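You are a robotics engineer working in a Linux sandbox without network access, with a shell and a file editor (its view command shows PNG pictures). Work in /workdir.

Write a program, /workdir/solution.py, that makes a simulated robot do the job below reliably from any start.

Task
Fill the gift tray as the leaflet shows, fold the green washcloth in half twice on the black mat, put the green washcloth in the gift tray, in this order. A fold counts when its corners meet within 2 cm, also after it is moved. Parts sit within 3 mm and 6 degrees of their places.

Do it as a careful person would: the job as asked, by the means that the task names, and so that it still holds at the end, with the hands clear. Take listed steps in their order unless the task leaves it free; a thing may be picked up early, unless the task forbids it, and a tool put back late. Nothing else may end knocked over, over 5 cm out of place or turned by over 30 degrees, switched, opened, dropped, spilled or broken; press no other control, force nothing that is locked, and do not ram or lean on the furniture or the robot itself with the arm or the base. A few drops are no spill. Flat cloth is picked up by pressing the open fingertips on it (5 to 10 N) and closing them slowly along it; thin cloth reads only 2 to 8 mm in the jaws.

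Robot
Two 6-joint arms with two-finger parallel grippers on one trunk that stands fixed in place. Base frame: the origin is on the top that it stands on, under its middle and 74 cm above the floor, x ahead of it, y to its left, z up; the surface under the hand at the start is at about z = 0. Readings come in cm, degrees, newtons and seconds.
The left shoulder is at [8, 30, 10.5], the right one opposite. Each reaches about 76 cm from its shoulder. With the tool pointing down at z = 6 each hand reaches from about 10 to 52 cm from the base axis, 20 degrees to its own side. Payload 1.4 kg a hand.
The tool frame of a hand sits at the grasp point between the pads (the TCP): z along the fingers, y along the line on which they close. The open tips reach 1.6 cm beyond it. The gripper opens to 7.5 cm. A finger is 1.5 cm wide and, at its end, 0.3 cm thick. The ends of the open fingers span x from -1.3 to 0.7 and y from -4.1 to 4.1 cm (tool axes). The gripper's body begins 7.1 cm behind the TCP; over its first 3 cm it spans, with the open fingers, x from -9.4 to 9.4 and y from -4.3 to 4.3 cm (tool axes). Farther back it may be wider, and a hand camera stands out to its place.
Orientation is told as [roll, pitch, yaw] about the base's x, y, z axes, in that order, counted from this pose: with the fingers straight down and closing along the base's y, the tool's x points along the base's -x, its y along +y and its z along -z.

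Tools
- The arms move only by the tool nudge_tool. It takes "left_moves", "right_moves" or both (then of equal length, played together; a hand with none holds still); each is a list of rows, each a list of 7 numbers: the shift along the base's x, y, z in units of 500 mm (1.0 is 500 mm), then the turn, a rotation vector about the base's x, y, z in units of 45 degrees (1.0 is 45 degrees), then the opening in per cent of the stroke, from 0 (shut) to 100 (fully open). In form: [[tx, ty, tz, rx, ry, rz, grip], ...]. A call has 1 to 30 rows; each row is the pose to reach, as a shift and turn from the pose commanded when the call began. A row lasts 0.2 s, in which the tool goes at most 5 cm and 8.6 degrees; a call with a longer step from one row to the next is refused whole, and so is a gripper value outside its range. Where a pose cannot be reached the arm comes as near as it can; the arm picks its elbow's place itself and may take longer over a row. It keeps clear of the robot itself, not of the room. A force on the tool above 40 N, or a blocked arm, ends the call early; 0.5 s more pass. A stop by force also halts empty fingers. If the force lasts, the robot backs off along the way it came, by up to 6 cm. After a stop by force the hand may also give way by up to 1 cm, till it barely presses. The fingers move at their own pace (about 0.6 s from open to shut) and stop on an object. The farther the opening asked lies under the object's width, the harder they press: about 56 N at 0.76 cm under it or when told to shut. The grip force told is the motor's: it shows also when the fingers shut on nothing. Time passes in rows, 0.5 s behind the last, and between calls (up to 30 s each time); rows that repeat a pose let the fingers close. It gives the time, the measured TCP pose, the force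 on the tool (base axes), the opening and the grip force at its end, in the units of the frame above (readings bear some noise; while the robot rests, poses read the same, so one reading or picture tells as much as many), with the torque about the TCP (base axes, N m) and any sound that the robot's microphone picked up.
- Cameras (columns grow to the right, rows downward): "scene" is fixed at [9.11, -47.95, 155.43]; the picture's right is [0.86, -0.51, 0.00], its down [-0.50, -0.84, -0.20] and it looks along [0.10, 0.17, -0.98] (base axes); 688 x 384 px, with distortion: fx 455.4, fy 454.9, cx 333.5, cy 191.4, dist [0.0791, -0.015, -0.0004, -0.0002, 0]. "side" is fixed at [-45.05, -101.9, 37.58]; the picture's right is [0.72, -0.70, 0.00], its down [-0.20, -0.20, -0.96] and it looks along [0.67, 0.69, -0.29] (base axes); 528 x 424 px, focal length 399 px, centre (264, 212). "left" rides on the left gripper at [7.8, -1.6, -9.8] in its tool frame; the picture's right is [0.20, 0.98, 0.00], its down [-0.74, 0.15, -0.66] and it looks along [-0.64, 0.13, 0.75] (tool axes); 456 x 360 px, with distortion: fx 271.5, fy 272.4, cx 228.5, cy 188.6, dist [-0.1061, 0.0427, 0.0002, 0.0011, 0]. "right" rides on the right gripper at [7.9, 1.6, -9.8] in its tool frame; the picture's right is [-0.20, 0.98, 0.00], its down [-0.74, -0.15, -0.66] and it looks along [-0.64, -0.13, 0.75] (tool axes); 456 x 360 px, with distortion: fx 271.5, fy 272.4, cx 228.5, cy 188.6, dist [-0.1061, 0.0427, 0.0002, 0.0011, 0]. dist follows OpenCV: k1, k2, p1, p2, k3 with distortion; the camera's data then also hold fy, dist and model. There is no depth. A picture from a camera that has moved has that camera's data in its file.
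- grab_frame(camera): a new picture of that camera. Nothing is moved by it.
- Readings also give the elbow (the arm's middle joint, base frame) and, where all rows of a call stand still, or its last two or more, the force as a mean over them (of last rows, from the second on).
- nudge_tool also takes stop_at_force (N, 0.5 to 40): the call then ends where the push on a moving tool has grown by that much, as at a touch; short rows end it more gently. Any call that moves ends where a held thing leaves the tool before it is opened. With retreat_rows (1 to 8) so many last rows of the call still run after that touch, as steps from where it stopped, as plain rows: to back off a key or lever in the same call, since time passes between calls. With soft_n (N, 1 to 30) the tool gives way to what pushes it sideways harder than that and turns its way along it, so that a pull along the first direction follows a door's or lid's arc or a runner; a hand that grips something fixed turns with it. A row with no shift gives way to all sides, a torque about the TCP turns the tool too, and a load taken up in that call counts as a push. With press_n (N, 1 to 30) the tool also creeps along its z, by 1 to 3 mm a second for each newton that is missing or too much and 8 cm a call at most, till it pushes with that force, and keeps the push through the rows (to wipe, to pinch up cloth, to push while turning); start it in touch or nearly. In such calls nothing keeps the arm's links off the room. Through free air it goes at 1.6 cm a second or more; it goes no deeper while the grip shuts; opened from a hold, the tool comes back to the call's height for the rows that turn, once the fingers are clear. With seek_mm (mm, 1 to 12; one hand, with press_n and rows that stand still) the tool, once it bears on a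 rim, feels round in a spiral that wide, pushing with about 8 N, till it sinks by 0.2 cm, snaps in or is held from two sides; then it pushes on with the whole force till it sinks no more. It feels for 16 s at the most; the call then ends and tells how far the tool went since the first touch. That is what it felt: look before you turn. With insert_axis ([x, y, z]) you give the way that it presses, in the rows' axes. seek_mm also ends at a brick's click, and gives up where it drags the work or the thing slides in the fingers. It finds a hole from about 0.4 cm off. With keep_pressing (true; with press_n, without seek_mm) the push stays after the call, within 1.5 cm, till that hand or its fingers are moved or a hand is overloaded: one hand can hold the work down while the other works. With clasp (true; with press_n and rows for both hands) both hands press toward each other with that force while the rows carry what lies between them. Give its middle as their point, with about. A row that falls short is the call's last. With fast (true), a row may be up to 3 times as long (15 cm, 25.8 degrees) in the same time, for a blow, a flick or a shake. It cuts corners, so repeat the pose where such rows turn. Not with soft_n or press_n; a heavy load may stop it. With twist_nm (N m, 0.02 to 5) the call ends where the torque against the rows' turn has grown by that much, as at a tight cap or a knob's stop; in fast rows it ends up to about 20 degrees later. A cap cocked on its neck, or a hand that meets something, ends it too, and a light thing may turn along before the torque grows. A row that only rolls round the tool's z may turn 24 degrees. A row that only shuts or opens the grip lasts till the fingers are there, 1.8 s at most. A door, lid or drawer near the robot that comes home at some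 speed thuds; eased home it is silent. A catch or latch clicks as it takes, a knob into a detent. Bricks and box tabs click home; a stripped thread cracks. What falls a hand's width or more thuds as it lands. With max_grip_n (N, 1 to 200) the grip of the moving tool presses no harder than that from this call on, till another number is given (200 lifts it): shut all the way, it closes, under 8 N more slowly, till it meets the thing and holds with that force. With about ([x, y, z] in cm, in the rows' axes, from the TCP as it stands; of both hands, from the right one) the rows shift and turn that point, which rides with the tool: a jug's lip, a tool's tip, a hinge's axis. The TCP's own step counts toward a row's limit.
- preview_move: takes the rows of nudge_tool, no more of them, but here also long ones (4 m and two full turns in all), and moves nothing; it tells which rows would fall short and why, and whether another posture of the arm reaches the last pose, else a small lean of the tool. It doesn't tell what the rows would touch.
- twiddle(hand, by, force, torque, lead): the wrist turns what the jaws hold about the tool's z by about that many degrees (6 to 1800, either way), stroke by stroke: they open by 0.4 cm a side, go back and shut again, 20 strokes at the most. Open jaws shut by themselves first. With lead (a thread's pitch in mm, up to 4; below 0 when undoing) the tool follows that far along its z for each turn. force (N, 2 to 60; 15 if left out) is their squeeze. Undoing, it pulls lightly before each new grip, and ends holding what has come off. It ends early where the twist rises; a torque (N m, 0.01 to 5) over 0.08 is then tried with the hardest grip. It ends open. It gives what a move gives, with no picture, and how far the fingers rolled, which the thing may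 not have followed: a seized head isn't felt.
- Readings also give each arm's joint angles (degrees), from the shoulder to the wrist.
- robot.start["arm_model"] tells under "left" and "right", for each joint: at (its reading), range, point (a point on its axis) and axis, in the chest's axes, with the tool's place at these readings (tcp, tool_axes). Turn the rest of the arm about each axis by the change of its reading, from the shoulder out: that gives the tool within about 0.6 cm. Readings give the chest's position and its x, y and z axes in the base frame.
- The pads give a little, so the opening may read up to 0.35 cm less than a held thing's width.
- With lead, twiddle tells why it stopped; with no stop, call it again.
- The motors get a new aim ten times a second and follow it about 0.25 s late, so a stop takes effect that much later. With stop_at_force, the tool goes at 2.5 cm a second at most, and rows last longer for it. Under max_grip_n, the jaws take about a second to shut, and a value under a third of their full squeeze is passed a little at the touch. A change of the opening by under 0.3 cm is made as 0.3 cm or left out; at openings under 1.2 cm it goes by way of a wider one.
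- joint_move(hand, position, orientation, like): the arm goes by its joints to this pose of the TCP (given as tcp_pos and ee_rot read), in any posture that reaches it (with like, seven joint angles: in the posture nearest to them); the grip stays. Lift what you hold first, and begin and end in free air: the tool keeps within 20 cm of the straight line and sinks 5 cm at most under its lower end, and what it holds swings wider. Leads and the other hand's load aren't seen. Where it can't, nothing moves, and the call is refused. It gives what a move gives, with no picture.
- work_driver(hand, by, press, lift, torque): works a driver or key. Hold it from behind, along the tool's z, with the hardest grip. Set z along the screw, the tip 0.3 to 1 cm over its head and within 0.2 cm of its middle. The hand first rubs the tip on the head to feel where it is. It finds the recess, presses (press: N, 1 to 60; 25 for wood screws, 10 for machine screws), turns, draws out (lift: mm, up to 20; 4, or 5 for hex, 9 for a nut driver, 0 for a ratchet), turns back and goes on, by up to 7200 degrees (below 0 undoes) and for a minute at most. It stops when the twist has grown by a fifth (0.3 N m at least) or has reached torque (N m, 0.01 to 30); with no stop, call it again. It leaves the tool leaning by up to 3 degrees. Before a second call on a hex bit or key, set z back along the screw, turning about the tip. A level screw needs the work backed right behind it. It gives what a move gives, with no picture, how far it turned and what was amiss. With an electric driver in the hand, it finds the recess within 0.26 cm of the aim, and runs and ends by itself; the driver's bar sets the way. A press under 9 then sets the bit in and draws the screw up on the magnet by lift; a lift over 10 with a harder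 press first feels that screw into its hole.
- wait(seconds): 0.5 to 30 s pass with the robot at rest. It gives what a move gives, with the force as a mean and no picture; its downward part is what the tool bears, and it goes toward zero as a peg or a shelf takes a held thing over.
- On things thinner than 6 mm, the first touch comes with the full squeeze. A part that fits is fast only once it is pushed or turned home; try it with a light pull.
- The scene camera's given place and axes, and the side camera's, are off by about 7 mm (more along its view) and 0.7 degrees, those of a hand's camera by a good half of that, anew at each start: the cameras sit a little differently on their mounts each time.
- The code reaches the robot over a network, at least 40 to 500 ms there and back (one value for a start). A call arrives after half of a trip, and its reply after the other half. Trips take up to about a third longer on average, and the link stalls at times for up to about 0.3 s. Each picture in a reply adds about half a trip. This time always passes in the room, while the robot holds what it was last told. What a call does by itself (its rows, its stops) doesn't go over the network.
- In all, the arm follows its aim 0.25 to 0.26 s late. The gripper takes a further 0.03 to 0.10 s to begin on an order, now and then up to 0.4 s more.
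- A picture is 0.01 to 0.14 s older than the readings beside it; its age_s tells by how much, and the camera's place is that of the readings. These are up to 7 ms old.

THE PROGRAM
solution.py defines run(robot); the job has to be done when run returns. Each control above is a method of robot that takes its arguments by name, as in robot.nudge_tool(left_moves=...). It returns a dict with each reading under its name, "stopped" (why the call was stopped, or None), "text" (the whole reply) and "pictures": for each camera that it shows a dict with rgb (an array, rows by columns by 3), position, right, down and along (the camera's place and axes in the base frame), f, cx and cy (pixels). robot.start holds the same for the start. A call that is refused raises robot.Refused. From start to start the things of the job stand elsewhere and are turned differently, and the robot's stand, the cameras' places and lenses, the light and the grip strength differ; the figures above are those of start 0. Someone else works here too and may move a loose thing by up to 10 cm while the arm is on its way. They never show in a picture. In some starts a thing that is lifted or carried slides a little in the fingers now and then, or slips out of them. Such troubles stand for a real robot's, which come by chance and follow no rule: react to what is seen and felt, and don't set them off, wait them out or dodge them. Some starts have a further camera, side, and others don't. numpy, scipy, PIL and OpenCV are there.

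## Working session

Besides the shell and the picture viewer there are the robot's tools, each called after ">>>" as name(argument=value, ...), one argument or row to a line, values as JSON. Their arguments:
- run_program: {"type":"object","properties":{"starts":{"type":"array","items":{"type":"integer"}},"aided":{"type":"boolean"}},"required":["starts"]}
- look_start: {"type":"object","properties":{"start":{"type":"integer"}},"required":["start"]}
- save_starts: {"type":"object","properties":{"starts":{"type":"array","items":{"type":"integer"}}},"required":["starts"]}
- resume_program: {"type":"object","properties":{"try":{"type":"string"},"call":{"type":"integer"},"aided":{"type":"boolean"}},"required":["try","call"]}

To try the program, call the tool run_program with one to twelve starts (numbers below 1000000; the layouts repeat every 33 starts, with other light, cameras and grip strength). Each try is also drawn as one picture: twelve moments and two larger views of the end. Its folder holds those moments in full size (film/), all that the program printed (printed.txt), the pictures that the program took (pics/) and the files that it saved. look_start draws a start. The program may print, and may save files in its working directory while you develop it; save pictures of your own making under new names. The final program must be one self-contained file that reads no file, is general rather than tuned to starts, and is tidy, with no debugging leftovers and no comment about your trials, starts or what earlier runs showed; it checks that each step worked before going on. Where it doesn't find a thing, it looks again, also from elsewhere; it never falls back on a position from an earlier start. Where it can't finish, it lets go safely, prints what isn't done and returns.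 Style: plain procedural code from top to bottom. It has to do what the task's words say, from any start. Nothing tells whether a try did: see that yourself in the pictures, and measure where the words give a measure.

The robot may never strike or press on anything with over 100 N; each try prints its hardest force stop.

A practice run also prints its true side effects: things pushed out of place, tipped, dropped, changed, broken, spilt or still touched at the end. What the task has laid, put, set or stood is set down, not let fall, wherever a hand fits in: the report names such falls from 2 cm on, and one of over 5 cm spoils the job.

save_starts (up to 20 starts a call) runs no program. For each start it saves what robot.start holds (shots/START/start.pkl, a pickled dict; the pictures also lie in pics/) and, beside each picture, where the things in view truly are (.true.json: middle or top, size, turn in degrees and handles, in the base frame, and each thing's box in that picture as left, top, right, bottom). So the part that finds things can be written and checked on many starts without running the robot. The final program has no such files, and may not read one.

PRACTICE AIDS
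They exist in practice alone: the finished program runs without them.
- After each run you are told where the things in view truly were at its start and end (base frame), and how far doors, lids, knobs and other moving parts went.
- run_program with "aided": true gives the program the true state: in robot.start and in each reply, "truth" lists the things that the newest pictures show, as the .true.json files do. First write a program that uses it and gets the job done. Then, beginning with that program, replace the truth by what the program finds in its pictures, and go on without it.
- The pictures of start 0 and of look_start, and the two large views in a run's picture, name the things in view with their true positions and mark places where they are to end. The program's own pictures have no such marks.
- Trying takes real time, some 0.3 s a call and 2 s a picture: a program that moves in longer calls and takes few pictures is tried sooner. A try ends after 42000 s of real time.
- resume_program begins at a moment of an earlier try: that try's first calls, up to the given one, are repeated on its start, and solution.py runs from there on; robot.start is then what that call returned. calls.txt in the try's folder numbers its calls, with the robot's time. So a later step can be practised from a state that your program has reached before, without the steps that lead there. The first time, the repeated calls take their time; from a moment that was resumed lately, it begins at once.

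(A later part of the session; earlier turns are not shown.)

```bash
cd /workdir && cat src/b_fit.py
```

```text
# ---------------------------------------------------------------- pictures

def given_pose(picture):
    return make_pose(picture['position'],
                     np.column_stack([picture['right'], picture['down'], picture['along']]))


def make_view(camera, picture):
    """A picture with its lens, its best known pose, and which pixels the hand hides."""
    rgb = np.asarray(picture['rgb'], np.float32)[..., :3]
    lens = np.array([[picture['f'], 0, picture['cx']],
                     [0, picture.get('fy', picture['f']), picture['cy']], [0, 0, 1.0]])
    view = SimpleNamespace(camera=camera, rgb=rgb * white_balance(camera, rgb), lens=lens,
                           dist=np.array(picture.get('dist', np.zeros(5)), float),
                           given=given_pose(picture), hidden=np.zeros(rgb.shape[:2], np.uint8))
    view.hsv = cv2.cvtColor(cv2.GaussianBlur(view.rgb, (0, 0), 0.7) / 255, cv2.COLOR_RGB2HSV)
    if camera in SIDE:
        view.read = view.given @ np.linalg.inv(state.mount[camera])
        view.gap = finger_gap(camera)
        for hull in hand_hulls(view.gap):
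            cover(view.hidden, view, apply(np.linalg.inv(camera_in_tool(camera)), hull), 5)
    view.pose = camera_pose(view, state.estimate, np.zeros(6))
    return view


def look(camera):
    return make_view(camera, state.robot.grab_frame(camera=camera)['pictures'][camera])


def white_balance(camera, rgb):
    """Channel gains that make the table grey, from all of this camera's pictures so far."""
    pixels = cv2.blur(rgb, (5, 5))[::6, ::6].reshape(-1, 3)
    high, low = pixels.max(1), pixels.min(1)
    grey = pixels[(low > 0.72 * high) & (low > 90) & (high < 245)]
    state.greys[camera] = np.vstack([state.greys.get(camera, np.ones((1, 3))), grey])[-20000:]
    greys = state.greys[camera]
    return np.median(greys.mean(1, keepdims=True) / greys, 0).astype(np.float32)


def camera_in_tool(hand, estimate=None):
    estimate = state.estimate if estimate is None else estimate
    return state.mount[hand] @ small_pose(estimate[SLOT[hand + ' camera']])


def camera_pose(view, estimate, play):
    if view.camera not in SIDE:
        return view.given @ small_pose(estimate[SLOT[view.camera + ' camera']] + 0.1 * play)
    tool = true_from_read(view.camera, view.read, estimate[SLOT[view.camera]])
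    return tool @ small_pose(play) @ camera_in_tool(view.camera, estimate)


def tool_in(view):
    """Where the hand truly was when its camera took this picture."""
    return view.pose @ np.linalg.inv(camera_in_tool(view.camera))


def project(view, points):
    """Pixels of points given in the camera's frame; far off the picture if out of view."""
    flat = np.clip(points[..., :2] / np.maximum(points[..., 2:], 0.05), -30, 30)
    x, y = flat[..., 0], flat[..., 1]
    k1, k2, p1, p2, k3 = view.dist
    r2 = np.minimum(x * x + y * y, 2.0)
    gain = 1 + r2 * (k1 + r2 * (k2 + r2 * k3))
    bent = np.stack([x * gain + 2 * p1 * x * y + p2 * (r2 + 2 * x * x),
                     y * gain + 2 * p2 * x * y + p1 * (r2 + 2 * y * y)], -1)
    return bent * view.lens[[0, 1], [0, 1]] + view.lens[:2, 2]


def pixels_of(view, points):
    return project(view, (np.asarray(points) - view.pose[:3, 3]) @ view.pose[:3, :3])


def rays_of(view, pixels):
    flat = cv2.undistortPoints(np.array(pixels, float).reshape(-1, 1, 2), view.lens, view.dist)
    return unit(np.column_stack([flat[:, 0], np.ones(len(flat))]) @ view.pose[:3, :3].T)


def sample(image, pixels, outside=0.0):
    where = pixels.reshape(len(pixels), -1, 2).astype(np.float32)
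    values = cv2.remap(image, where, None, cv2.INTER_LINEAR, borderValue=(outside,) * 4)
    return values.reshape(pixels.shape[:-1] + image.shape[2:])


def in_sight(view, pixels):
    return sample(view.hidden.astype(np.float32), pixels, 1.0) < 0.01


def cover(mask, view, points, margin):
    """Marks the outline of a convex body, given in the camera's frame."""
    between = (points[:, None] + points) / 2
    outline = cv2.convexHull(project(view, between.reshape(-1, 3)).round().astype(np.int32))
    cv2.fillConvexPoly(mask, outline, 1)
    if margin:
        cv2.polylines(mask, [outline], True, 1, 2 * margin)


def hand_hulls(gap):
    """Convex pieces of the fingers and the palm, in the tool's frame."""
    tip = [[0.7, 0, 1.4], [-0.6, 0, 1.4], [0.7, 0.3, 1.4], [0.8, 0.7, -1.4], [0.8, 0, -2.2],
           [-3.3, 0, -2.2]]
    root = [[0.8, 0.7, -1.4], [0.8, 0, -1.4], [-3.3, 0, -2.2], [0.9, 2.2, -4.9], [0.9, 2.0, -6.8],
            [0.9, 0, -6.8], [-6, 0, -4.6], [-9.4, 0, -5.6], [-9.4, 2.0, -6.8]]
    palm = [[x, y, z] for x in (-9, 0.3) for y in (-5, 5) for z in (-6.8, -9)]
    return [(np.array(piece) + [0, gap / 2, 0]) * [1, side, 1]
            for piece in (tip, root) for side in (1, -1)] + [np.array(palm)]


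# ---------------------------------------------------------------- fitting edges
# An outline is an array with a row for each edge point: its place, the edge's direction,
# the direction across it, and the mix of red, green and blue that grows along the latter.

BRIGHTER = np.array([0.3, 0.5, 0.2])
LESS_BROWN = np.array([-0.5, 0.0, 1.0])


def straight_edge(first, last, across, tint, count):
    points = np.linspace(first, last, 2 * count + 1)[1::2]
    rest = np.array([unit(points[-1] - points[0]), across, tint])
    return np.concatenate([points[:, None], np.tile(rest, (count, 1, 1))], 1)


def round_edge(centre, radius, tint, count):
    outward, sideways = arm_plane(np.linspace(0, 2 * np.pi, count, endpoint=False))
    return np.stack([centre + radius * outward, sideways, outward, np.tile(tint, (count, 1))], 1)


def box_edge(size, eye, tint):
    """The outline of a flat box as seen from the eye."""
    edges = []
    for outward, sideways in zip(*arm_plane(np.arange(4) * np.pi / 2)):
        middle, half = outward * size / 2, sideways * size * 0.485
        if (eye - middle) @ outward < 0:
            middle = middle + UP * size[2]
        edges.append(straight_edge(middle - half, middle + half, outward, tint, 48))
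    return np.concatenate(edges)


def placed(pose, outline):
    moved = outline.copy()
    moved[:, :3] = outline[:, :3] @ pose[:3, :3].T
    moved[:, 0] += pose[:3, 3]
    return moved


def in_picture(view, outline):
    """Pixels of an outline given in the camera's frame, and the directions across it."""
    pixels = project(view, outline[:, 0])
    along = unit(project(view, outline[:, 0] + 0.01 * outline[:, 1]) - pixels)
    across = along[:, ::-1] * [-1, 1]
    outward = project(view, outline[:, 0] + 0.01 * outline[:, 2]) - pixels
    return pixels, across * np.sign((across * outward).sum(1))[:, None]


def find_edges(image, pixels, across, tint, reach):
    """How far across from each pixel the steepest rise lies, and how steep it is."""
    steps = np.arange(-reach - 1, reach + 1.01, 0.5)
    along = across[:, ::-1] * [-1, 1]
    line = pixels[:, None] + steps[:, None] * across[:, None]
    colours = sum(sample(image, line + side * along[:, None]) for side in (-1.5, 0, 1.5)) / 3
    profile = (colours * tint[:, None]).sum(-1)
    slope = profile[:, 2:] - profile[:, :-2]
    best = np.clip(slope.argmax(1), 1, slope.shape[1] - 2)
    before, peak, after = (slope[np.arange(len(best)), best + k] for k in (-1, 0, 1))
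    fine = (before - after) / np.minimum(2 * (before - 2 * peak + after), -1e-9)
    return steps[best + 1] + 0.5 * np.clip(fine, -1, 1), peak


def sweep_edges(view, pixels, across, tint, reach):
    """The shift and roll of the picture that best lays all points on edges, as their offsets."""
    soft = cv2.GaussianBlur(view.rgb, (0, 0), 1 + reach / 20)
    free = (1 - view.hidden)[..., None]
    slope_x, slope_y = np.gradient(soft, axis=1) * free, np.gradient(soft, axis=0) * free
    steps = np.linspace(-reach, reach, 25)
    shifts = np.stack(np.meshgrid(steps, steps), -1).reshape(-1, 1, 2)
    rolled = (pixels - pixels.mean(0))[:, ::-1] * [-1, 1]
    best_score, best = -np.inf, None
    for roll in np.radians(np.arange(-6, 6.1, 2)):
        moves = shifts + roll * rolled
        slope = (sample(slope_x, pixels + moves) * across[:, :1]
                 + sample(slope_y, pixels + moves) * across[:, 1:])
        score = np.clip((slope * tint).sum(-1), -2, 2).sum(1)
        if score.max() > best_score:
            best_score, best = score.max(), moves[score.argmax()]
    return (best * across).sum(1)


def fit_outline(view, outline_for, guess, doubt, reaches, sweep=0, image=None, start=None):
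    """Finds the values that lay outline_for(values), in the camera's frame, on the edges.

    Returns the values, their covariance, and how many of the points in sight fit.
    """
    image = cv2.GaussianBlur(view.rgb if image is None else image, (0, 0), 0.7)
    values, prior = guess if start is None else start, np.linalg.inv(doubt)
    for stage, reach in enumerate(([reaches[0]] if sweep else []) + list(reaches)):
        outline = outline_for(values)
        pixels, across = in_picture(view, outline)
        seen = in_sight(view, pixels)
        if seen.sum() < 8:
            return SimpleNamespace(values=guess, doubt=doubt, count=0, share=0.0)
        pixels, across, tint = pixels[seen], across[seen], outline[seen, 3]
        if sweep and stage == 0:
            offsets, trust = sweep_edges(view, pixels, across, tint, sweep), 1.0
        else:
            offsets, slope = find_edges(image, pixels, across, tint, reach)
            trust = np.clip((slope - 1) / 5, 0, 1) * in_sight(view, pixels + offsets[:, None] * across)
        effect = np.column_stack([
            ((project(view, outline_for(values + step)[seen, 0]) - pixels) * across).sum(1) / 1e-5
            for step in 1e-5 * np.eye(len(values))])
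        change, width = np.zeros(len(values)), reach / 3
        for _ in range(5):
            weight = trust / (1 + ((offsets - effect @ change) / width) ** 2) / (2 * width) ** 2
            normal = effect.T @ (effect * weight[:, None]) + prior
            change = np.linalg.solve(normal, effect.T @ (weight * offsets) - prior @ (values - guess))
        values = values + change
    fits = (abs(offsets - effect @ change) < 1.0) & (trust > 0.2)
    return SimpleNamespace(values=values, doubt=np.linalg.inv(normal), count=fits.sum(),
                           share=fits.mean())


# ---------------------------------------------------------------- calibration

def absorb(slots, fit):
    """Takes a fit of these slots of the estimate over, and what follows for the others."""
    count = len(slots)
    gain = state.doubt[:, slots] @ np.linalg.inv(state.doubt[np.ix_(slots, slots)])
    state.estimate = state.estimate + gain @ (fit.values[:count] - state.estimate[slots])
    doubt = state.doubt - gain @ (state.doubt[np.ix_(slots, slots)] - fit.doubt[:count, :count]) @ gain.T
    state.doubt = (doubt + doubt.T) / 2


def finger_outline(gap):
    """Those edges of the fingers that the hand's camera sees against the background."""
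    pieces = [([0.678, 0.299, 1.18], [0.775, 0.661, -1.32], [0, 1, 0], 10),
              ([0.784, 0.768, -1.67], [0.836, 1.9, -4.52], [0, 1, 0], 12),
              ([-0.75, 0, 1.17], [-3.1, 0, -2.03], [0, -1, 0], 12),
              ([0.45, 0, 1.38], [-0.35, 0, 1.41], [0, -1, 0], 4),
              ([0.67, 0.11, 1.38], [0.67, 0.16, 1.38], [0, 0, 1], 2)]
    edges = []
    for side in (1, -1):
        for first, last, across, count in pieces:
            first, last = ((np.array(end) + [0, gap / 2, 0]) * [1, side, 1] for end in (first, last))
            edges.append(straight_edge(first, last, np.array(across) * [1, side, 1], BRIGHTER, count))
    return np.concatenate(edges)


def register_fingers(view):
    """Finds from the open fingers' outline how the camera sits on the hand."""
    hand, outline = view.camera, finger_outline(view.gap)
    slots = SLOT[hand + ' camera']
    bare = SimpleNamespace(**{**vars(view), 'hidden': np.zeros_like(view.hidden)})
    fit = fit_outline(
        bare, lambda mount: placed(np.linalg.inv(state.mount[hand] @ small_pose(mount)), outline),
        state.estimate[slots], state.doubt[np.ix_(slots, slots)], (25, 16, 10, 6, 3, 2, 2),
        image=np.repeat(view.rgb.max(2, keepdims=True), 3, 2))
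    if fit.share > 0.7:
        absorb(slots, fit)
    return fit.share > 0.7


def tray_outline(eye):
    half = TRAY_SIZE[0] / 2 - TRAY_WALL
    edges = [box_edge(TRAY_SIZE, eye, LESS_BROWN)]
    if eye[1] < STRIP_EDGE:
        edges.append(straight_edge([-half, STRIP_EDGE, TRAY_SIZE[2]], [half, STRIP_EDGE, TRAY_SIZE[2]],
                                   [0, -1, 0], BRIGHTER, 40))
    for centre, glass in zip(RECESSES, state.seated):
        if glass is None:
            rim = round_edge(centre, RECESS_RADIUS, BRIGHTER, 40)
            to_eye = eye - rim[:, 0]
            edges.append(rim[(to_eye * rim[:, 2]).sum(1) < 0.9 * to_eye[:, 2]])
    return np.concatenate(edges)


def register(view):
    """Refines the view's pose and the whole estimate by the tray's and the mat's edges."""
    names = [view.camera + ' camera', 'tray', 'mat'] + [view.camera] * (view.camera in SIDE)
    slots = np.concatenate([SLOT[name] for name in names])
    eye = {name: apply(np.linalg.inv(flat_pose(known(name))), view.pose[:3, 3]) for name in ('tray', 'mat')}
    outlines = {'tray': tray_outline(eye['tray']), 'mat': box_edge(MAT_SIZE, eye['mat'], BRIGHTER)}

    def outline_for(values):
        estimate = state.estimate.copy()
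        estimate[slots] = values[:-6]
        into_camera = np.linalg.inv(camera_pose(view, estimate, values[-6:]))
        return np.concatenate([placed(into_camera @ flat_pose(estimate[SLOT[name]]), outline)
                               for name, outline in outlines.items()])

    doubt = np.diag(np.r_[np.zeros(len(slots)), np.square(PLAY)])
    doubt[:-6, :-6] = state.doubt[np.ix_(slots, slots)]
    sweep = 0 if view.camera in state.registered else 45 if view.camera in SIDE else 8
    fit = fit_outline(without(view, state.parts), outline_for, np.r_[state.estimate[slots], np.zeros(6)],
                      doubt, (12, 9, 6, 4, 2.5, 2, 2), sweep)
    view.fit = fit
    if fit.count < (40 if sweep else 20) or fit.share < 0.45:
        return False
    absorb(slots, fit)
    state.registered.add(view.camera)
    view.pose = camera_pose(view, state.estimate, fit.values[-6:])
    return True


def start_up(robot):
    start = robot.start
    state.robot, state.reading = robot, start
    state.base = {hand: np.r_[start['arm_model'][hand]['point'][0][:2], 0.0] + start['chest position']
                  for hand in SIDE}
    state.mount = {hand: np.linalg.inv(read_pose(hand)) @ given_pose(start['pictures'][hand])
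                   for hand in SIDE}
    state.opening = {hand: finger_gap(hand) for hand in SIDE}
    state.doubt = np.diag(np.square(np.concatenate(list(DOUBT.values()))))
    state.estimate = np.zeros(len(state.doubt))
    state.greys, state.registered = {}, set()
    state.parts, state.leaflet = [], None
    state.seated = [None] * len(RECESSES)
```

```bash
cd /workdir && cat src/d_find.py src/e_survey.py
```

```text
# ---------------------------------------------------------------- finding things

def paint(view, name):
    """How much each pixel has the colour of this thing, from 0 to 1."""
    middle, spread, palest, deepest, darkest = COLOURS[name]
    hue, saturation, value = np.moveaxis(view.hsv, -1, 0)
    margins = [(spread - abs((hue - middle + 180) % 360 - 180)) / 4, 2.5 * (saturation / palest - 1),
               (deepest - saturation) / 0.06, (value - darkest) / 0.06]
    return np.clip(np.min(margins, 0) + 0.5, 0, 1).astype(np.float32)


def table_grid(step):
    return np.stack(np.meshgrid(np.arange(TABLE_BACK, 80, step), np.arange(-100, 90, step), 0.0,
                                indexing='ij'), -1)[:, :, 0]


def find_patch(views, name, size):
    """Where a rectangle of this colour and size most likely lies: x, y and turn."""
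    grid = table_grid(0.5)
    seen = np.max([sample(paint(view, name) * (1 - view.hidden), pixels_of(view, grid + UP * size[2]))
                   for view in views], 0)
    offsets = np.stack(np.meshgrid(*[np.arange(-25, 25.1, 0.5)] * 2, 0.0, indexing='ij'), -1)[:, :, 0]
    best_score, best = 0.0, None
    for turn in np.radians(np.arange(-20, 21, 4)):
        beyond = (abs(apply(flat_pose([0, 0, -turn]), offsets)) - np.asarray(size) / 2)[..., :2].max(-1)
        inside, around = beyond < 0, (beyond > 0) & (beyond < 3)
        score = cv2.filter2D(seen, -1, inside / inside.sum() - 0.5 * around / around.sum(),
                             borderType=cv2.BORDER_CONSTANT) - 0.1 * abs(turn)
        if score.max() > best_score:
            best_score, best = score.max(), np.r_[grid.reshape(-1, 3)[score.argmax(), :2], turn]
    return best if best_score > 0.3 else None


def box_corners(pose, size):
    signs = np.array([[x, y, z] for x in (-1, 1) for y in (-1, 1) for z in (-1, 1)])
    return apply(pose, signs * np.asarray(size) / 2)


def covered_by(view, points, margin=0):
    mask = np.zeros_like(view.hidden)
    seen = apply(np.linalg.inv(view.pose), points)
    if (seen[:, 2] > 1).any():
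        cover(mask, view, np.maximum(seen, [-np.inf, -np.inf, 1]), margin)
    return mask


def silhouette(kind, foot, axis, eye, count, sunk=0.0):
    """Points round a part's outline as seen from the eye, with the outline's direction and
    the direction out of it. Feet may be given for many places at once."""
    radius, height = SIZES[kind]
    along = ((eye - foot) @ axis)[..., None]
    radial = eye - foot - along * axis
    towards = unit(radial + 1e-6)
    sideways = np.cross(axis, towards)
    graze = np.arccos(np.minimum(radius / np.linalg.norm(radial, axis=-1, keepdims=True), 0.999))
    shares = np.linspace(-1, 1, 2 * count + 1)[1::2]
    pieces, wall = [], (height - sunk) * (0.35 if kind == 'glass' else 1.0)
    for level, end, facing in ((sunk, -1, along < 0), (height, 1, along > height)):
        angles = np.where(facing, np.pi + shares * (np.pi - graze), shares * graze)
        pieces.append((angles, np.full(count, level), np.full(count, end)))
    for side in (1, -1):
        pieces.append((side * graze + 0 * shares[::2], sunk + wall * (shares[::2] + 1) / 2, 0 * shares[::2]))
    angles, levels, ends = (np.concatenate(column, -1)[..., None] for column in zip(*pieces))
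    outward = np.cos(angles) * towards[..., None, :] + np.sin(angles) * sideways[..., None, :]
    radii = radius - ROUNDING * (kind == 'glass') * (ends > 0)
    return (foot[..., None, :] + radii * outward + levels * axis,
            np.where(ends == 0, axis, np.cross(axis, outward)), outward + ends * axis)


def part_hull(part, spare=0.0):
    radius, height = SIZES[part.kind]
    first = unit(np.cross(part.axis, [0.3, 0.9, 0.1]))
    angles = np.linspace(0, 2 * np.pi, 12, endpoint=False)[:, None]
    ring = (radius * 1.02 + spare) * (np.cos(angles) * first + np.sin(angles) * np.cross(part.axis, first))
    return np.vstack([part.foot + ring + level * part.axis for level in (-spare, height + spare)])


def without(view, parts):
    """The view with these parts counted as hiding what lies behind them."""
    masks = [view.hidden] + [covered_by(view, part_hull(part, 0.1), 2) for part in parts]
    return SimpleNamespace(**{**vars(view), 'hidden': np.max(masks, 0)})


def evidence_of(view, kind):
    """The picture as two layers: this kind's colour, and where that colour says anything."""
    own = paint(view, kind)
    boxes = obstacles()
    unclear = view.hidden | covered_by(view, box_corners(*boxes['tray']), 2) * (paint(view, 'wood') > 0.2)
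    if 'leaflet' in boxes:
        unclear = unclear | covered_by(view, box_corners(*boxes['leaflet']))
    others = np.max([paint(view, other) for other in SIZES if other not in (kind, 'cream')], 0)
    clear = (1 - unclear) * (1 - others * (1 - own))
    return np.dstack([own * clear, clear]).astype(np.float32)


def likeness(view, evidence, kind, feet, axis):
    """How well a part at each of these places explains the picture, and how much of it shows."""
    rim = silhouette(kind, feet, axis, view.pose[:3, 3], 8)[0]
    middle = feet[:, None] + axis * SIZES[kind][1] / 2
    core, inner, close, outer = (sample(evidence, pixels_of(view, middle + scale * (rim - middle))).mean(1)
                                 for scale in (0.4, 0.85, 1.2, 1.5))
    inside, outside = (core + 2 * inner) / 3, (close + outer) / 2
    return inside[:, 0] / (inside[:, 1] + 0.1) - outside[:, 0] / (outside[:, 1] + 0.05), inside[:, 1]


def nearby(foot, reach, count=9):
    steps = np.linspace(-reach, reach, count)
    return foot + np.stack(np.meshgrid(steps, steps, 0.0), -1).reshape(-1, 3)


def blur_of(view, foot):
    """How far off a place on the table may be that is read from this view."""
    offset = view.pose[:3, 3] - foot
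    return 0.1 + 0.012 * (offset @ offset) / max(offset[2] - 3, 1)


def standing_parts(view, evidence, kind):
    """The upright parts of this kind that the picture shows on the table."""
    feet = table_grid(1.0).reshape(-1, 3)
    feet = feet[(np.linalg.norm((feet - state.base['right'])[:, :2], axis=1) < REACH)
                & (to_box(feet, *obstacles()['tray']) > 1.5)]
    feet = feet[sample(evidence, pixels_of(view, feet + UP * SIZES[kind][1] / 2)[:, None])[:, 0, 0] > 0.1]
    scores = likeness(view, evidence, kind, feet, UP)[0] if len(feet) else np.zeros(0)
    found = []
    while scores.max(initial=0) > 0.4:
        close = nearby(feet[scores.argmax()], 1.0)
        fine, shown = likeness(view, evidence, kind, close, UP)
        best = fine > fine.max() - 0.02
        foot = close[best].mean(0)
        blur = blur_of(view, foot) * (0.9 / max(min(shown[best].mean(), fine.max(), 0.9), 0.1)) ** 2
        if fine.max() > 0.65 and shown[best].mean() > 0.55 and blur < 2.5:
            found.append(SimpleNamespace(kind=kind, foot=foot, axis=UP, blur=blur, loose=True))
        scores[np.linalg.norm(feet - foot, axis=1) < 4.5] = 0
    return found


def forget(part):
    state.parts = [other for other in state.parts if other is not part]


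def remember(part):
    """Lists the part in place of whatever was thought to be there."""
    state.parts = [other for other in state.parts if np.linalg.norm(other.foot - part.foot) > 3.8
                   or not other.loose] + [part]


def notice(view):
    """Brings the list of loose parts up to date with this picture."""
    for kind in SIZES:
        evidence = evidence_of(view, kind)
        for part in [part for part in state.parts if part.kind == kind and part.loose]:
            if blur_of(view, part.foot) < 1.5:
                scores, shown = likeness(view, evidence, kind, nearby(part.foot, 2.0), part.axis)
                if scores.max() < 0.3 and np.median(shown) > 0.7:
                    forget(part)
        for new in standing_parts(view, evidence, kind):
            same = [part for part in state.parts if np.linalg.norm(part.foot - new.foot) < 3.8]
            if not same:
                state.parts.append(new)
            elif same[0].kind == kind and same[0].loose and (
                    new.blur < same[0].blur or np.linalg.norm(same[0].foot - new.foot) > 3 * new.blur):
                vars(same[0]).update(vars(new))


def colourful(view):
    """The picture as brightness, redness and yellowness, with shadows played down."""
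    red, green, blue = np.moveaxis(view.rgb, -1, 0)
    grey = cv2.GaussianBlur((red + green + blue) / 3, (0, 0), 1) + 20
    return np.dstack([0.3 * (red + green + blue) / 3, 150 * (red - green) / grey, 150 * (green - blue) / grey])


def fit_part(view, part, ways, sunk=0.0):
    """The part as its outline in this picture shows it, or None if the outline is not there.

    Each of the ways is a shift and a turn about its top by which the part may well be off.
    """
    into_camera = np.linalg.inv(view.pose)
    height = SIZES[part.kind][1]

    def place(values):
        axis = small_pose(values @ ways)[:3, :3] @ part.axis
        return part.foot + height * (part.axis - axis) + values @ ways[:, :3], axis

    def outline_with(tints):
        def outline_for(values):
            rows = silhouette(part.kind, *place(values), view.pose[:3, 3], 30, sunk)
            return placed(into_camera, np.stack([*rows, np.broadcast_to(tints, rows[0].shape)], 1))
        return outline_for

    image = colourful(view)
    soft = cv2.GaussianBlur(image, (0, 0), 1.2)
    plain, zero = outline_with(BRIGHTER), np.zeros(len(ways))
    draws = np.random.default_rng(0).normal(size=(3000, len(ways)))
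    values = zero
    for spread in (1.2, 0.3):
        pixels, across = in_picture(view, plain(values))
        effect = np.stack([project(view, plain(values + step)[:, 0]) - pixels for step in 0.01 * np.eye(len(ways))], -1)
        tried = pixels + np.moveaxis(effect @ draws.T * spread / 0.01, -1, 0)
        steps = sample(soft, tried + 1.5 * across) - sample(soft, tried - 1.5 * across)
        counts = in_sight(view, tried) & ((steps[..., 1] < 0) | (part.kind != 'glass'))
        scores = (np.minimum(np.linalg.norm(steps, axis=-1) / 15, 1) * counts).sum(1)
        options = values + spread * draws
        values = options[(scores - (options ** 2).sum(1)).argmax()]
    pixels, across = in_picture(view, plain(values))
    tints = unit(sample(soft, pixels + 2.5 * across) - sample(soft, pixels - 2.5 * across))
    fit = fit_outline(view, outline_with(tints), zero, np.eye(len(ways)), (2.5, 2, 2),
                      image=image, start=values)
    if fit.count < 30 or fit.share < 0.6:
        return None
    foot, axis = place(fit.values)
    return SimpleNamespace(**{**vars(part), 'foot': foot, 'axis': axis, 'share': fit.share})


# ---------------------------------------------------------------- looking round

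def on_tray(points):
    return apply(flat_pose(known('tray')), points)


def on_mat(points):
    return apply(flat_pose(known('mat')), points)


def from_mat(points):
    return apply(np.linalg.inv(flat_pose(known('mat'))), points)


def tray_yaw():
    return np.degrees(known('tray')[2])


def look_from(hand, pose):
    """Takes the open hand to this pose, or near it, and returns its picture."""
    travel({hand: eased(hand, [pose])[0]}, OPEN)
    view = look(hand)
    view.registered = register(view)
    return view


def find_tray_and_mat():
    views = [make_view(camera, picture) for camera, picture in state.reading['pictures'].items()]
    for view in views:
        if view.camera in SIDE:
            register_fingers(view)
    views = [view for view in views if view.camera == 'scene']
    for yaw in (45, -30, 0, None):
        places = find_patch(views, 'wood', TRAY_SIZE), find_patch(views, 'cloth', CLOTH_SIZE)
        if all(place is not None for place in places):
            state.estimate[SLOT['tray']], state.estimate[SLOT['mat']] = places
            register(views[0])
            return
        if yaw is None:
            raise GiveUp('the tray or the washcloth is not to be seen')
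        travel({hand: tool_pose(state.base[hand] + 22 * arm_plane(np.radians(yaw * side))[0] + 6 * UP,
                                yaw * side, 15) for hand, side in SIDE.items()})
        views = [look('scene')] + [look(hand) for hand in SIDE] + views[1:]


def read_leaflet(view):
    """Finds the leaflet by its drawing of the tray from above; returns the candles, far to near."""
    sheet = small_pose([0, 0, 0, 0, -LEAFLET_SLOPE, 0])
    ring = np.array([[x, y, 0] for x in (-1, 0, 1) for y in (-1, 0, 1) if x or y])
    marks = np.vstack([RECESSES * [1, 1, 0], ring * [10, 8, 0] + [0, 4, 0], ring * [14.2, 16.2, 0]])
    marks = apply(sheet, DRAWING_CENTRE + DRAWING_SCALE * marks)
    wood, *colours = (cv2.GaussianBlur(paint(view, name), (0, 0), 2) * (1 - view.hidden)
                      for name in ('wood',) + CANDLES)
    places = on_tray(nearby(np.array([35.0, 0, 0]), 25, 141))
    best_score, order = 0.0, None
    for turn in known('tray')[2] + np.radians(np.arange(-10, 11, 5)):
        pixels = pixels_of(view, places[:, None] + apply(flat_pose([0, 0, turn]), marks))
        discs, brown = sample(np.dstack(colours), pixels[:, :4]), sample(wood, pixels[:, 4:])
        for ranks in permutations(range(4)):
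            matches = discs[:, range(4), ranks]
            scores = brown[:, :8].mean(1) - brown[:, 8:].mean(1) + matches.mean(1)
            best = scores.argmax()
            if scores[best] > best_score:
                best_score, sure = scores[best], scores[best] > 1 and np.sort(matches[best])[1] > 0.3
                order, place = [CANDLES[rank] for rank in ranks], np.r_[places[best, :2], turn]
    if order is None or not sure:
        return None
    drawing = sheet @ make_pose(DRAWING_CENTRE, np.eye(3))
    outline = placed(drawing, box_edge(TRAY_SIZE * [DRAWING_SCALE, DRAWING_SCALE, 0], UP, LESS_BROWN))
    fit = fit_outline(view, lambda values: placed(np.linalg.inv(view.pose) @ flat_pose(values), outline),
                      place, np.diag(np.square(PLACE_DOUBT)), (8, 5, 3, 2))
    state.leaflet = flat_pose(fit.values) @ sheet @ make_pose(LEAFLET_SIZE * [0.5, 0, -0.5], np.eye(3))
    return order


def study_tray():
    """Calibrates the right hand over the tray and reads the leaflet behind it."""
    order = None
    for count, (place, yaw, lean) in enumerate([([-4, -3, 13], 35, 5), ([-3, -7, 14], -5, 18), ([0, -3, 12], -45, 8),
                                                ([2, -7, 15], 5, 22), ([-6, -9, 13], -10, 15), ([3, -3, 13], -20, 25)]):
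        view = look_from('right', tool_pose(on_tray(place), tray_yaw() + yaw, lean))
        if view.registered:
            order = order or read_leaflet(view)
        if order and count >= 2:
            return order
    raise GiveUp('the leaflet cannot be read')


def vantage(spot, turn=0.0):
    """A pose from which the right hand's camera sees this spot on the table well."""
    yaw = heading('right', spot)
    distance = np.linalg.norm((spot - state.base['right'])[:2])
    place = state.base['right'] * [1, 1, 0] + np.clip(distance - 4, 19, 53) * arm_plane(np.radians(yaw))[0]
    return tool_pose(place + 13 * UP, yaw + turn, np.interp(distance, [15, 25, 45, 60], [-12, 0, 5, 25]))


def beside_tray(spot, left=-9):
    return spot[0] > TABLE_BACK and -44 < apply(np.linalg.inv(flat_pose(known('tray'))), spot)[1] < left


def ring_spots(first):
    """Spots on rings round the right arm, from this angle on."""
    rings = [radius * arm_plane(np.radians(np.arange(first, 131, min(24, 800 / radius))[::way]))[0]
             for radius, way in ((34, -1), (17, 1), (50, -1), (62, 1))]
    return np.vstack(rings) + state.base['right'] * [1, 1, 0]


def loose_parts(kind):
    return [part for part in state.parts if part.kind == kind and part.loose and part.blur < 1.2]


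def search(kinds, near=None):
    """Looks round till parts of all these kinds have been seen from close by."""
    spots = [spot for spot in ring_spots(-130) if beside_tray(spot)]
    spots += [spot for spot in ring_spots(-121) if beside_tray(spot, 15)]
    if near is not None:
        spots = [near] + sorted(spots, key=lambda spot: np.linalg.norm(spot - near))
    visited = []
    while True:
        missing = [kind for kind in kinds if len(loose_parts(kind)) < kinds.count(kind)]
        hints = [part.foot for part in state.parts if part.kind in missing and part.blur >= 1.2
                 and beside_tray(part.foot, 15) and all(np.linalg.norm(part.foot - spot) > 3 for spot in visited)]
        if not missing or not spots:
            return not missing
        visited.append(hints[0] if hints else spots.pop(0))
        poses = eased('right', [vantage(visited[-1], turn) for turn in (0, 25, -25)])
        free = clearance('right', poses, OPEN) > 1.0
        if free.any():
            notice(look_from('right', poses[free.argmax()]))
```

```bash
cd /workdir && cat src/f_parts.py src/w_run.py src/dev.py src/xlib.py src/x6.py src/x7.py t28.py cv.py rp.py
```

```text
# ---------------------------------------------------------------- glasses and candles

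def moved(part, pose):
    return SimpleNamespace(**{**vars(part), 'foot': apply(pose, part.foot), 'axis': pose[:3, :3] @ part.axis})


def backed_off(poses, distance=4.5):
    return shifted(poses, -distance * poses[..., :3, 2])


def opening_for(part):
    return 2 * SIZES[part.kind][0] + 1.5


def room_at(poses, part, skip=()):
    """The clearance of the hand on its way in to each of these poses; none if out of reach."""
    ways = np.array([backed_off(poses, distance) for distance in (0, 2, 4.5)])
    room = clearance('right', ways.reshape(-1, 4, 4), opening_for(part),
                     (part, *skip) + ('tray',) * in_bay(part)).reshape(3, -1)
    return np.where(reachable('right', ways).all(0), room.min(0), -np.inf)


def best_grasp(part, skip=()):
    """The most upright pose with room to grip the part, and its cost; infinite if there is none."""
    yaws, leans = (grid.ravel() for grid in np.meshgrid(np.arange(-100, 101, 10), np.arange(-11, 54, 4)))
    poses = tool_pose(part.foot + UP * GRIP_HEIGHT[part.kind], heading('right', part.foot) + yaws, leans)
    room = room_at(poses, part, skip)
    costs = np.where(room > 0.5, ((leans - 5) / 12) ** 2 + (yaws / 50) ** 2 + 5 * np.maximum(1.6 - room, 0), np.inf)
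    return poses[costs.argmin()], costs.min()


def in_bay(part):
    return bool(to_box(part.foot, *obstacles()['tray']) < 0.5)


def holds(part):
    return abs(finger_gap('right') - 2 * SIZES[part.kind][0]) < 0.7


def standing_ways(doubt):
    return np.diag([doubt, doubt, 0.3, 0.015, 0.015, 0])[:5]


def close_in(part):
    """Brings the open hand in front of the part; returns its picture, the part and the grasp."""
    for _ in range(4):
        grasp, cost = best_grasp(part)
        if cost == np.inf:
            break
        planned = part.foot
        travel({'right': backed_off(grasp)}, opening_for(part))
        view = look('right')
        register(view)
        seen = fit_part(view, part, standing_ways(0.5 + part.blur))
        notice(view)
        if seen is None:
            forget(part)
            break
        part = seen
        remember(part)
        grasp = shifted(grasp, part.foot - planned)
        log('close_in', part.kind, planned, part.foot - planned, '%.2f' % part.share)
        if np.linalg.norm(part.foot - planned) < 1.8 and room_at(grasp[None], part)[0] > 0.2:
            return view, part, grasp
    return None


def take(part):
    """Grips the part; returns it in the tool's frame, or None if that came to nothing."""
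    found = close_in(part)
    if found is None:
        return None
    view, part, grasp = found
    goal = aim(view, grasp)
    follow({'right': [backed_off(goal, 3.6), backed_off(goal, 3.6), goal]}, step=1.2)
    settle({'right': goal}, 0.25)
    grip(['right'], [0.0] * 3, max_grip_n=30)
    forget(part)
    if not holds(part):
        let_go_of(part)
        return None
    held = moved(part, np.linalg.inv(grasp @ np.linalg.inv(goal) @ hand_pose('right')))
    held.foot[1], held.axis = 0.0, unit(held.axis * [1, 0, 1])
    return see_held(held)[1]


def let_go_of(part):
    grip(['right'], [opening_for(part)] * 2)
    follow({'right': eased('right', [backed_off(hand_pose('right'))])}, step=1.5)


def holding_poses(held, foot, yaws):
    """Poses of the hand, facing these ways, in which the held part is upright on this spot."""
    facing = tool_pose(np.zeros(3), yaws)[..., :3, :3]
    across = np.cross(held.axis, [0, 0, -1])
    upright = Rotation.from_rotvec(unit(across) * np.arccos(np.clip(-held.axis[2], -1, 1))).as_matrix()
    return make_pose(foot - facing @ upright @ held.foot, facing @ upright)


def load_of(held):
    return np.column_stack([part_hull(held), np.zeros(24)])


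def see_held(held):
    """Measures the held part and the tray in one picture; returns the view and the part anew."""
    view = look('right')
    tool = tool_in(view)
    for shift, turn in ((0.2, 0.02), (0.6, 0.1)):
        ways = np.diag([shift, 0.03, shift, 0.01, turn, 0])[:5] @ np.kron(np.eye(2), tool[:3, :3].T)
        seen = fit_part(view, moved(held, tool), ways)
        log('  held', seen and (moved(seen, np.linalg.inv(tool)).foot, moved(seen, np.linalg.inv(tool)).axis * 57.3, round(float(seen.share), 2)))
        if seen is not None:
            held = moved(seen, np.linalg.inv(tool))
            break
    view = without(view, [moved(held, tool)])
    register(view)
    return view, held


def bring(held, spot, hover, yaw):
    """Brings the held part upright over this spot of the tray; returns it and its height there."""
    travel({'right': holding_poses(held, on_tray(spot) + UP * (hover + 1.5), yaw)}, load=load_of(held))
    for count in range(5):
        if not holds(held):
            return None
        view, held = see_held(held)
        over, part = on_tray(spot) + UP * hover, moved(held, tool_in(view))
        miss = part.foot - over
        log('bring', held.kind, 'miss', miss, 'axis', part.axis[:2] * 57.3, 'reg %.2f %d' % (view.fit.share, view.fit.count))
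        if count == 4 or count and np.linalg.norm(miss[:2]) < 0.12 and np.linalg.norm(part.axis[:2]) < 0.04:
            return held, hover + miss[2]
        follow({'right': [aim(view, holding_poses(held, over, yaw))]}, step=1.0)


def lower(depth, **options):
    """Lowers the held part till it bears on something; returns how much of the depth is left."""
    before = hand_pose('right')[2, 3]
    press_down(['right'], 5, int(6 + 3.2 * depth), **options)
    return depth - (before - hand_pose('right')[2, 3])


def set_down(held, spot, sunk, yaw):
    """Stands the held part on this spot of the tray, so far below a rim; returns it as it then shows."""
    for attempt in range(4):
        brought = bring(held, spot, sunk + 0.5, yaw)
        if brought is None:
            return None
        held, depth = brought
        left = lower(depth)
        log('lowered', held.kind, 'depth %.2f left %.2f' % (depth, left))
        if left > 0.6 and attempt:
            left = lower(left, seek_mm=4)
            log('sought', 'left %.2f' % left)
        state.doubt[SLOT['tray'], SLOT['tray']] += np.square([0.15, 0.15, 0.007])
        if left < 0.6 or not sunk:
            break
    else:
        return park(held) and None
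    let_go_of(held)
    part = SimpleNamespace(**{**vars(held), 'foot': on_tray(spot), 'axis': UP, 'blur': 0.0})
    remember(part)
    view = look('right')
    register(view)
    part.foot = on_tray(spot)
    seen = fit_part(view, part, standing_ways(0.2), sunk)
    log('placed', held.kind, seen and (seen.foot - part.foot, seen.axis[:2] * 57.3, round(float(seen.share), 2)))
    return part


def park(held):
    """Stands the held part in the tray's bay, where there is most room for the hand."""
    spots = np.array([BAY_CENTRE + [x, y, 0] for x in (-6, 0, 6) for y in (-3, 4)])
    costs = []
    for spot in spots:
        yaws = heading('right', on_tray(spot)) + np.arange(-40, 41, 10)
        room = np.minimum(room_at(holding_poses(held, on_tray(spot), yaws), held, ('tray',)),
                          min([np.linalg.norm(part.foot - on_tray(spot)) - 5.5 for part in state.parts] + [2]))
        costs += [(np.linalg.norm(spot - BAY_CENTRE) / 20 + abs(yaw - yaws[4]) / 200 - free, tuple(spot), yaw)
                  for yaw, free in zip(yaws, room)]
    cost, spot, yaw = min(costs)
    return set_down(held, np.array(spot), 0.0, yaw)


def next_to_move(kind):
    """The part of this kind that is easiest to take, or else one that is in its way."""
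    parts = loose_parts(kind)
    costs = [best_grasp(part)[1] - 100 * in_bay(part) for part in parts]
    if min(costs) < np.inf:
        return parts[np.argmin(costs)]
    others = sorted((part for part in state.parts if part.loose), key=lambda part: best_grasp(part)[1])
    for count in range(1, len(others)):
        for group in combinations(others, count):
            if best_grasp(group[0])[1] < np.inf and any(best_grasp(part, group)[1] < np.inf for part in parts):
                return group[0]
    raise GiveUp(f'there is no room to take the {kind}')


def seat(kind, recess):
    """Puts a part of this kind into the recess, or into the glass that stands there."""
    spot = RECESSES[recess] * [1, 1, 0] + UP * SEAT_HEIGHT[kind]
    rim = TRAY_SIZE[2] if kind == 'glass' else SEAT_HEIGHT['glass'] + SIZES['glass'][1]
    near = None
    for _ in range(10):
        if not search([kind], near):
            break
        part = next_to_move(kind)
        near, held = part.foot, take(part)
        log('took', part.kind, held is not None)
        if held is None:
            continue
        yaws = tray_yaw() + np.array([0, 10, -10, 20, -20])
        room = room_at(holding_poses(held, on_tray(spot), yaws), held, ('tray',))
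        if held.kind != kind or held.axis[2] > -np.cos(np.radians(19)) or room.max() < 0.1:
            park(held)
            continue
        placed_part = set_down(held, spot, rim - spot[2], yaws[np.minimum(room, 0.4).argmax()])
        if placed_part is not None:
            placed_part.loose = False
            state.seated[recess] = placed_part
            return
    raise GiveUp(f'the {kind} is not in its place')


def fill_tray():
    order = study_tray()
    search(['glass'] * len(RECESSES) + order)
    for kinds in (['glass'] * len(RECESSES), order):
        for recess, kind in enumerate(kinds):
            seat(kind, recess)


# ---------------------------------------------------------------- the job

def run(robot):
    start_up(robot)
    try:
        find_tray_and_mat()
        fill_tray()
    except GiveUp as reason:
        print('not done:', reason)
# ======================= development wrapper (not part of the final program)
import os, pickle, builtins, traceback, time as _time
np.set_printoptions(precision=2, suppress=True, linewidth=220)
_out = open('out.txt', 'w')
def cloth_truth():
    t = true('green washcloth')
    if not t: return ''
    c = np.array(t[0]['own_corners']); d = np.linalg.norm(c[:, None, :2] - c[:, :2], axis=2)
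    return 'TRUE %s f1 %.1f %.1f all %.1f' % (c.tolist(), d[0, 3], d[1, 2], d.max())
def log(*a): builtins.print(*a, file=_out, flush=True)
def print(*a, **k): log('PRINT', *a); builtins.print(*a, **k)
START = int(os.getcwd().split('start')[-1].split('_')[0]) if 'start' in os.getcwd() else 0
LOG = []; TRUTH = {}; TAG = ['']
def true(name): return TRUTH.get(name, [])
def snapshot(): return {k: pickle.loads(pickle.dumps(v)) for k, v in vars(state).items() if k not in ('robot', 'greys', 'reading', 'views')}
class Spy:
    def __init__(s, robot):
        s.robot = robot; s.start = robot.start; s.n = 0; s.last = s.lean(robot.start); s.see(robot.start)
        LOG.append(dict(kind='start', start={k: v for k, v in robot.start.items()}))
    def lean(s, r): return {k: v for k, v in r.items() if k not in ('pictures', 'truth', 'text', 'arm_model')}
    def see(s, r):
        if r.get('truth'):
            for n in {t['name'] for t in r['truth']}: TRUTH[n] = [t for t in r['truth'] if t['name'] == n]
    def __getattr__(s, name):
        if name == 'Refused': return s.robot.Refused
        def call(**k):
            t = _time.time(); r = getattr(s.robot, name)(**k); s.n += 1; s.see(r)
            if name == 'grab_frame':
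                import inspect
                who = '<'.join(f.function for f in inspect.stack(0)[1:5] if f.function not in ('look', 'call'))
                LOG.append(dict(kind='pic', n=s.n, cam=k['camera'], tag=TAG[0], who=who, pic=r['pictures'][k['camera']], truth=r.get('truth'), r=s.last, state=snapshot()))
                log(f"#{s.n} pic {k['camera']} {who}")
            elif name != 'preview_move':
                s.last = s.lean(r); hs = [h for h in SIDE if h + '_moves' in k] or list(SIDE)
                extra = r["text"].split("chest axes")[-1].split("]]", 1)[-1].replace("\n", " ").strip()[:260]
                n = len(k.get(hs[0] + '_moves', []))
                LOG.append(dict(kind='move', n=s.n, args=k, r=s.last, extra=extra))
                log(f"#{s.n} t={r['time_s']} {n}r {_time.time()-t:.0f}s", {a: b for a, b in k.items() if 'moves' not in a} or '', *[f"| {h[0]} {r[h+'_tcp_pos']} {r[h+'_ee_rot']} F{r[h+'_force']} g{r[h+'_finger_gap']}" for h in hs], r['stopped'] or '', extra)
            return r
        return call
def run(robot):
    try: MAIN(Spy(robot))
    except Exception: log(traceback.format_exc()); builtins.print('EXC', traceback.format_exc()[-300:])
    finally: pickle.dump(LOG, open('log.pkl', 'wb'))
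def TRUE_MAT(): return np.array([29.8, 1.5 + 30 * (START % 33 in (13, 19, 24)), 0])
def dev_look(hand): look(hand); return ''
def dev_setup(robot):
    start_up(robot)
    for h in SIDE: register_fingers(make_view(h, robot.start['pictures'][h]))
    global DY
    DY = dy = 30 if START % 33 in (13, 19, 24) else 0
    state.estimate[SLOT['tray']] = [28.8, -32 + dy, 0]; state.estimate[SLOT['mat']] = [29.8, 1.5 + dy, 0]
    u = unit(np.array([17, 0, 26.5])); state.leaflet = make_pose(np.array([55.7, -25 + dy, 13.3]), np.column_stack([np.cross([0, 1, 0], u), [0, 1, 0], u]))
    for t in true('votive glass') + sum([true(c + ' votive candle') for c in ('blue', 'purple', 'cream', 'pink')], []):
        state.parts.append(SimpleNamespace(foot=np.r_[t['centre'][:2], 0], radius=t['size'][0] / 2, height=t['size'][2], wick=0))
    return dy
def mine(P): return apply(flat_pose(known('mat')) @ np.linalg.inv(flat_pose([29.8, 1.5 + DY, 0])), P)
def dev_calibrate():
    for k, (l, r) in enumerate([(((22, 17, 13), -30, 5), ((24, -16, 13), 30, 5)), (((38, 19, 12), -70, 10), ((36, -18, 13), 70, 15)), (((40, 15, 11), 0, 15), ((38, -12, 12), 10, 20))]):
        if DY: l, r = [(((26, 45, 13), 20, 5), ((22, 5, 13), 60, 10)), (((38, 45, 12), -40, 10), ((34, 0, 13), 70, 20)), (((38, 24, 11), 20, 15), ((24, 16, 12), 70, 25))][k]
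        travel({'left': tool_pose(*l), 'right': tool_pose(*r)}, OPEN)
        for h in SIDE: register(look(h), sweep=45 if k == 0 else 0)
def cloth(tag, cams=('scene',)):
    TAG[0] = tag
    for c in cams: look(c)
    t = true('green washcloth')[0]; c = np.array(t['own_corners']); TAG[0] = ''
    d = np.linalg.norm(c[:, None] - c, axis=2)
    log('CLOTH', tag, c.tolist(), 'top', t['top_z'], 'open', t.get('lies_open'), 'f1 %.1f %.1f all %.1f' % (d[0, 3], d[1, 2], d.max()), 'outline', np.array(t['corners'])[:, :2].tolist())
    return mine(c)
def MAIN(robot):
    start_up(robot)
    try:
        find_tray_and_mat()
        if START in FULL: fill_tray()
        else: study_tray()
    except GiveUp as reason: print('not done:', reason)
    except Exception: log(traceback.format_exc())
    try: fold_and_pack()
    except GiveUp as reason: print('not done:', reason)
    rest(SIDE); look('scene')
FULL = []
VARS = [(4.4, 3.6, 27, 1.25, 'press'), (3.4, 2.6, 33, 1.5, 'press'), (4.4, 2.4, 27, 1.25, 'press'), (3.9, 3.6, 36, 2.0, 'press'), (3.9, 2.6, 30, 1.25, 'air'), (2.9, 3.1, 36, 1.6, 'press')]
ORDER = [0, 1, 2, 4, 5, 6, 7, 8, 9, 13, 19, 24]
def own(): return np.array(true('green washcloth')[0]['own_corners'])
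def use(v):
    d, off, t, pile, rel = VARS[v]; PINCHES[4] = SimpleNamespace(depth=d, margin=1.3, pile=pile, tilt=t, lean=5, gap=0.1); OFF[0] = off; return rel
def result(v, k, a, gap):
    b = own(); dl = (b - b.mean(0) - a + a.mean(0))[:, :2]; sp = lambda c: np.linalg.norm(c[:, None, :2] - c[:, :2], axis=2).max()
    log('RES v%d k%d s%d gap %.2f spread %.1f -> %.1f' % (v, k, START, gap, sp(a), sp(b)), 'd', dl.round(1).ravel(), 'z', b[:, 2])
def MAIN(robot):
    start_up(robot); find_tray_and_mat(); study_tray(); n = ORDER.index(START)
    corners = second_fold(first_fold(see_cloth(on_mat(CORNER_SIGNS * CLOTH_SIZE / 2 + UP * MAT_SIZE[2]), 1)))
    hand = 'right' if np.linalg.norm(corners[1] - state.base['right']) < 35 else 'left'; work_alone(hand)
    for k in range(3):
        v = (n + k * (1 + 2 * (n // 6))) % 6 if n < 6 else (n - k) % 6; rel = use(v); a = own(); ahead, left = axes_of(corners); TAG[0] = 'v%d k%d' % (v, k)
        pinch = plan_pinch(hand, 4, corners[1] + OFF[0] * ahead, left, folds=False, height=9, source=corners[1], target=corners[1], shift=0.5 * ahead + 0.3 * left + (1.3 if rel == 'press' else 1.7) * UP)
        if take_cloth({hand: pinch}):
            first, (last, u) = tips_of(hand), landing(pinch)
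            steps = [(first + 1.5 * u, 5.5, pinch.style.tilt), (last + 7 * u, 9, 15), (last + 4 * u, 6.8, 12), (last + 1.5 * u, 3.0, 8), (last, last[2], 5)]
            path = eased(hand, [tips_pose(p * [1, 1, 0] + z * UP, u, pinch.side, pinch.last_lean, t) for p, z, t in steps])
            carry({hand: path[:2]}, step=2); dev_look(hand); carry({hand: path[2:]}, step=2)
            if rel == 'press': press_down([hand], 4, 2)
            gap = finger_gap(hand); dev_look(hand); spread_out(hand, pinch)
            corners = corners + find_corner(corners[1], diagonals_of(corners)[1], 4, hand) - corners[1]; result(v, k, a, gap)
    TAG[0] = ''; v = (0, 1, 2, 3, 5, 2)[(n + 3) % 6]; use(v); a = own(); put_in_tray(corners); result(v, 3, a, 0)
    rest(SIDE); look('scene')
import sys,re,glob,numpy as np
np.set_printoptions(precision=1,suppress=True,linewidth=200)
for d in sorted(glob.glob('runs/%s_*'%sys.argv[1]),key=lambda d:int(d.split('start')[1])):
    o=[]; seen=set(); gaps=[]
    for l in open(d+'/out.txt'):
        if l.startswith('pinched'): gaps.append('/'.join(re.findall(r'\]\), ([\d.]+)\)',l)))
        if l.startswith('SEEN') and l[5] in'24' and 'TRUE' in l:
            c=np.array(eval(l.split('TRUE')[1].split('f1')[0])); tag=l[5]
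            if tag=='2': o.append('g %s F1 L%s R%s'%(' '.join(gaps),(c[3]-c[0])[:2],(c[2]-c[1])[:2]))
            else: o.append('g %s F2 %s %s'%(' '.join(gaps),(c[[0,2,3]]-c[1])[:,:2].ravel(),l.split('all')[1].strip()))
            gaps=[]
        if l.startswith('PRINT'): o.append(l.strip())
    print(d.split('start')[1],*o[:int(sys.argv[2])],*gaps*(not o))
# cv.py cams(comma) tagfilter(regex) cols dirs... -> v/a.png
import sys,re
from mont import *; from geo import *
def crop(c,P,half,size=380):
    q=proj(c,P); d=(np.array(P)-c['position'])@c['along']; h=half*c['f']/d
    M=np.array([[size/2/h,0,size/2-q[0]*size/2/h],[0,size/2/h,size/2-q[1]*size/2/h]])
    return cv2.warpAffine(np.ascontiguousarray(c['rgb'][...,::-1]),M,(size,size),flags=cv2.INTER_CUBIC)
if __name__=='__main__':
  ims=[]; n=int(sys.argv[3]); W=min(456,1900//n)
  for d in sys.argv[4:]:
    for e in pickle.load(open(f'{d}/log.pkl','rb')):
        if e['kind']=='pic' and e['cam'] in sys.argv[1].split(',') and re.search(sys.argv[2],e['tag']+' '+e['who']+' #%d '%e['n']):
            c=e['pic']; s=d.split('start')[1]; y0=31 if int(s.split('_')[0])%33 in(13,19,24) else 1
            im=crop(c,[30,y0-(14 if re.search('tr|END',e['tag']) else 0),3],22,W)[W//10:W-W//9] if e['cam'] in('scene','side') else cv2.resize(c['rgb'][::-1,::-1,::-1],(W,W*360//456),interpolation=cv2.INTER_AREA)
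            ims.append(lab(im,s+' '+(e['tag'] or '#%d'%e['n'])))
  montage(ims,n,'v/a.png')
from off import *
import re
def logs(d): return pickle.load(open(d+'/log.pkl','rb'))
def restore(L,e):
    fake(L[0]['start'])
    for x in L[1:]:
        if x is e: break
        if x['kind']=='pic' and x['cam']==e['cam'] and x['n']%3==0: white_balance(x['cam'],np.asarray(x['pic']['rgb'],np.float32))
    vars(state).update(pickle.loads(pickle.dumps(e['state']))); state.reading=e['r']
    return make_view(e['cam'],e['pic'])
def pics(L,who,cam='right'): return [e for e in L if e['kind']=='pic' and e['cam']==cam and re.search(who,e['who']+' #%d '%e['n'])]
def up(im): return im[::-1,::-1].copy()
```

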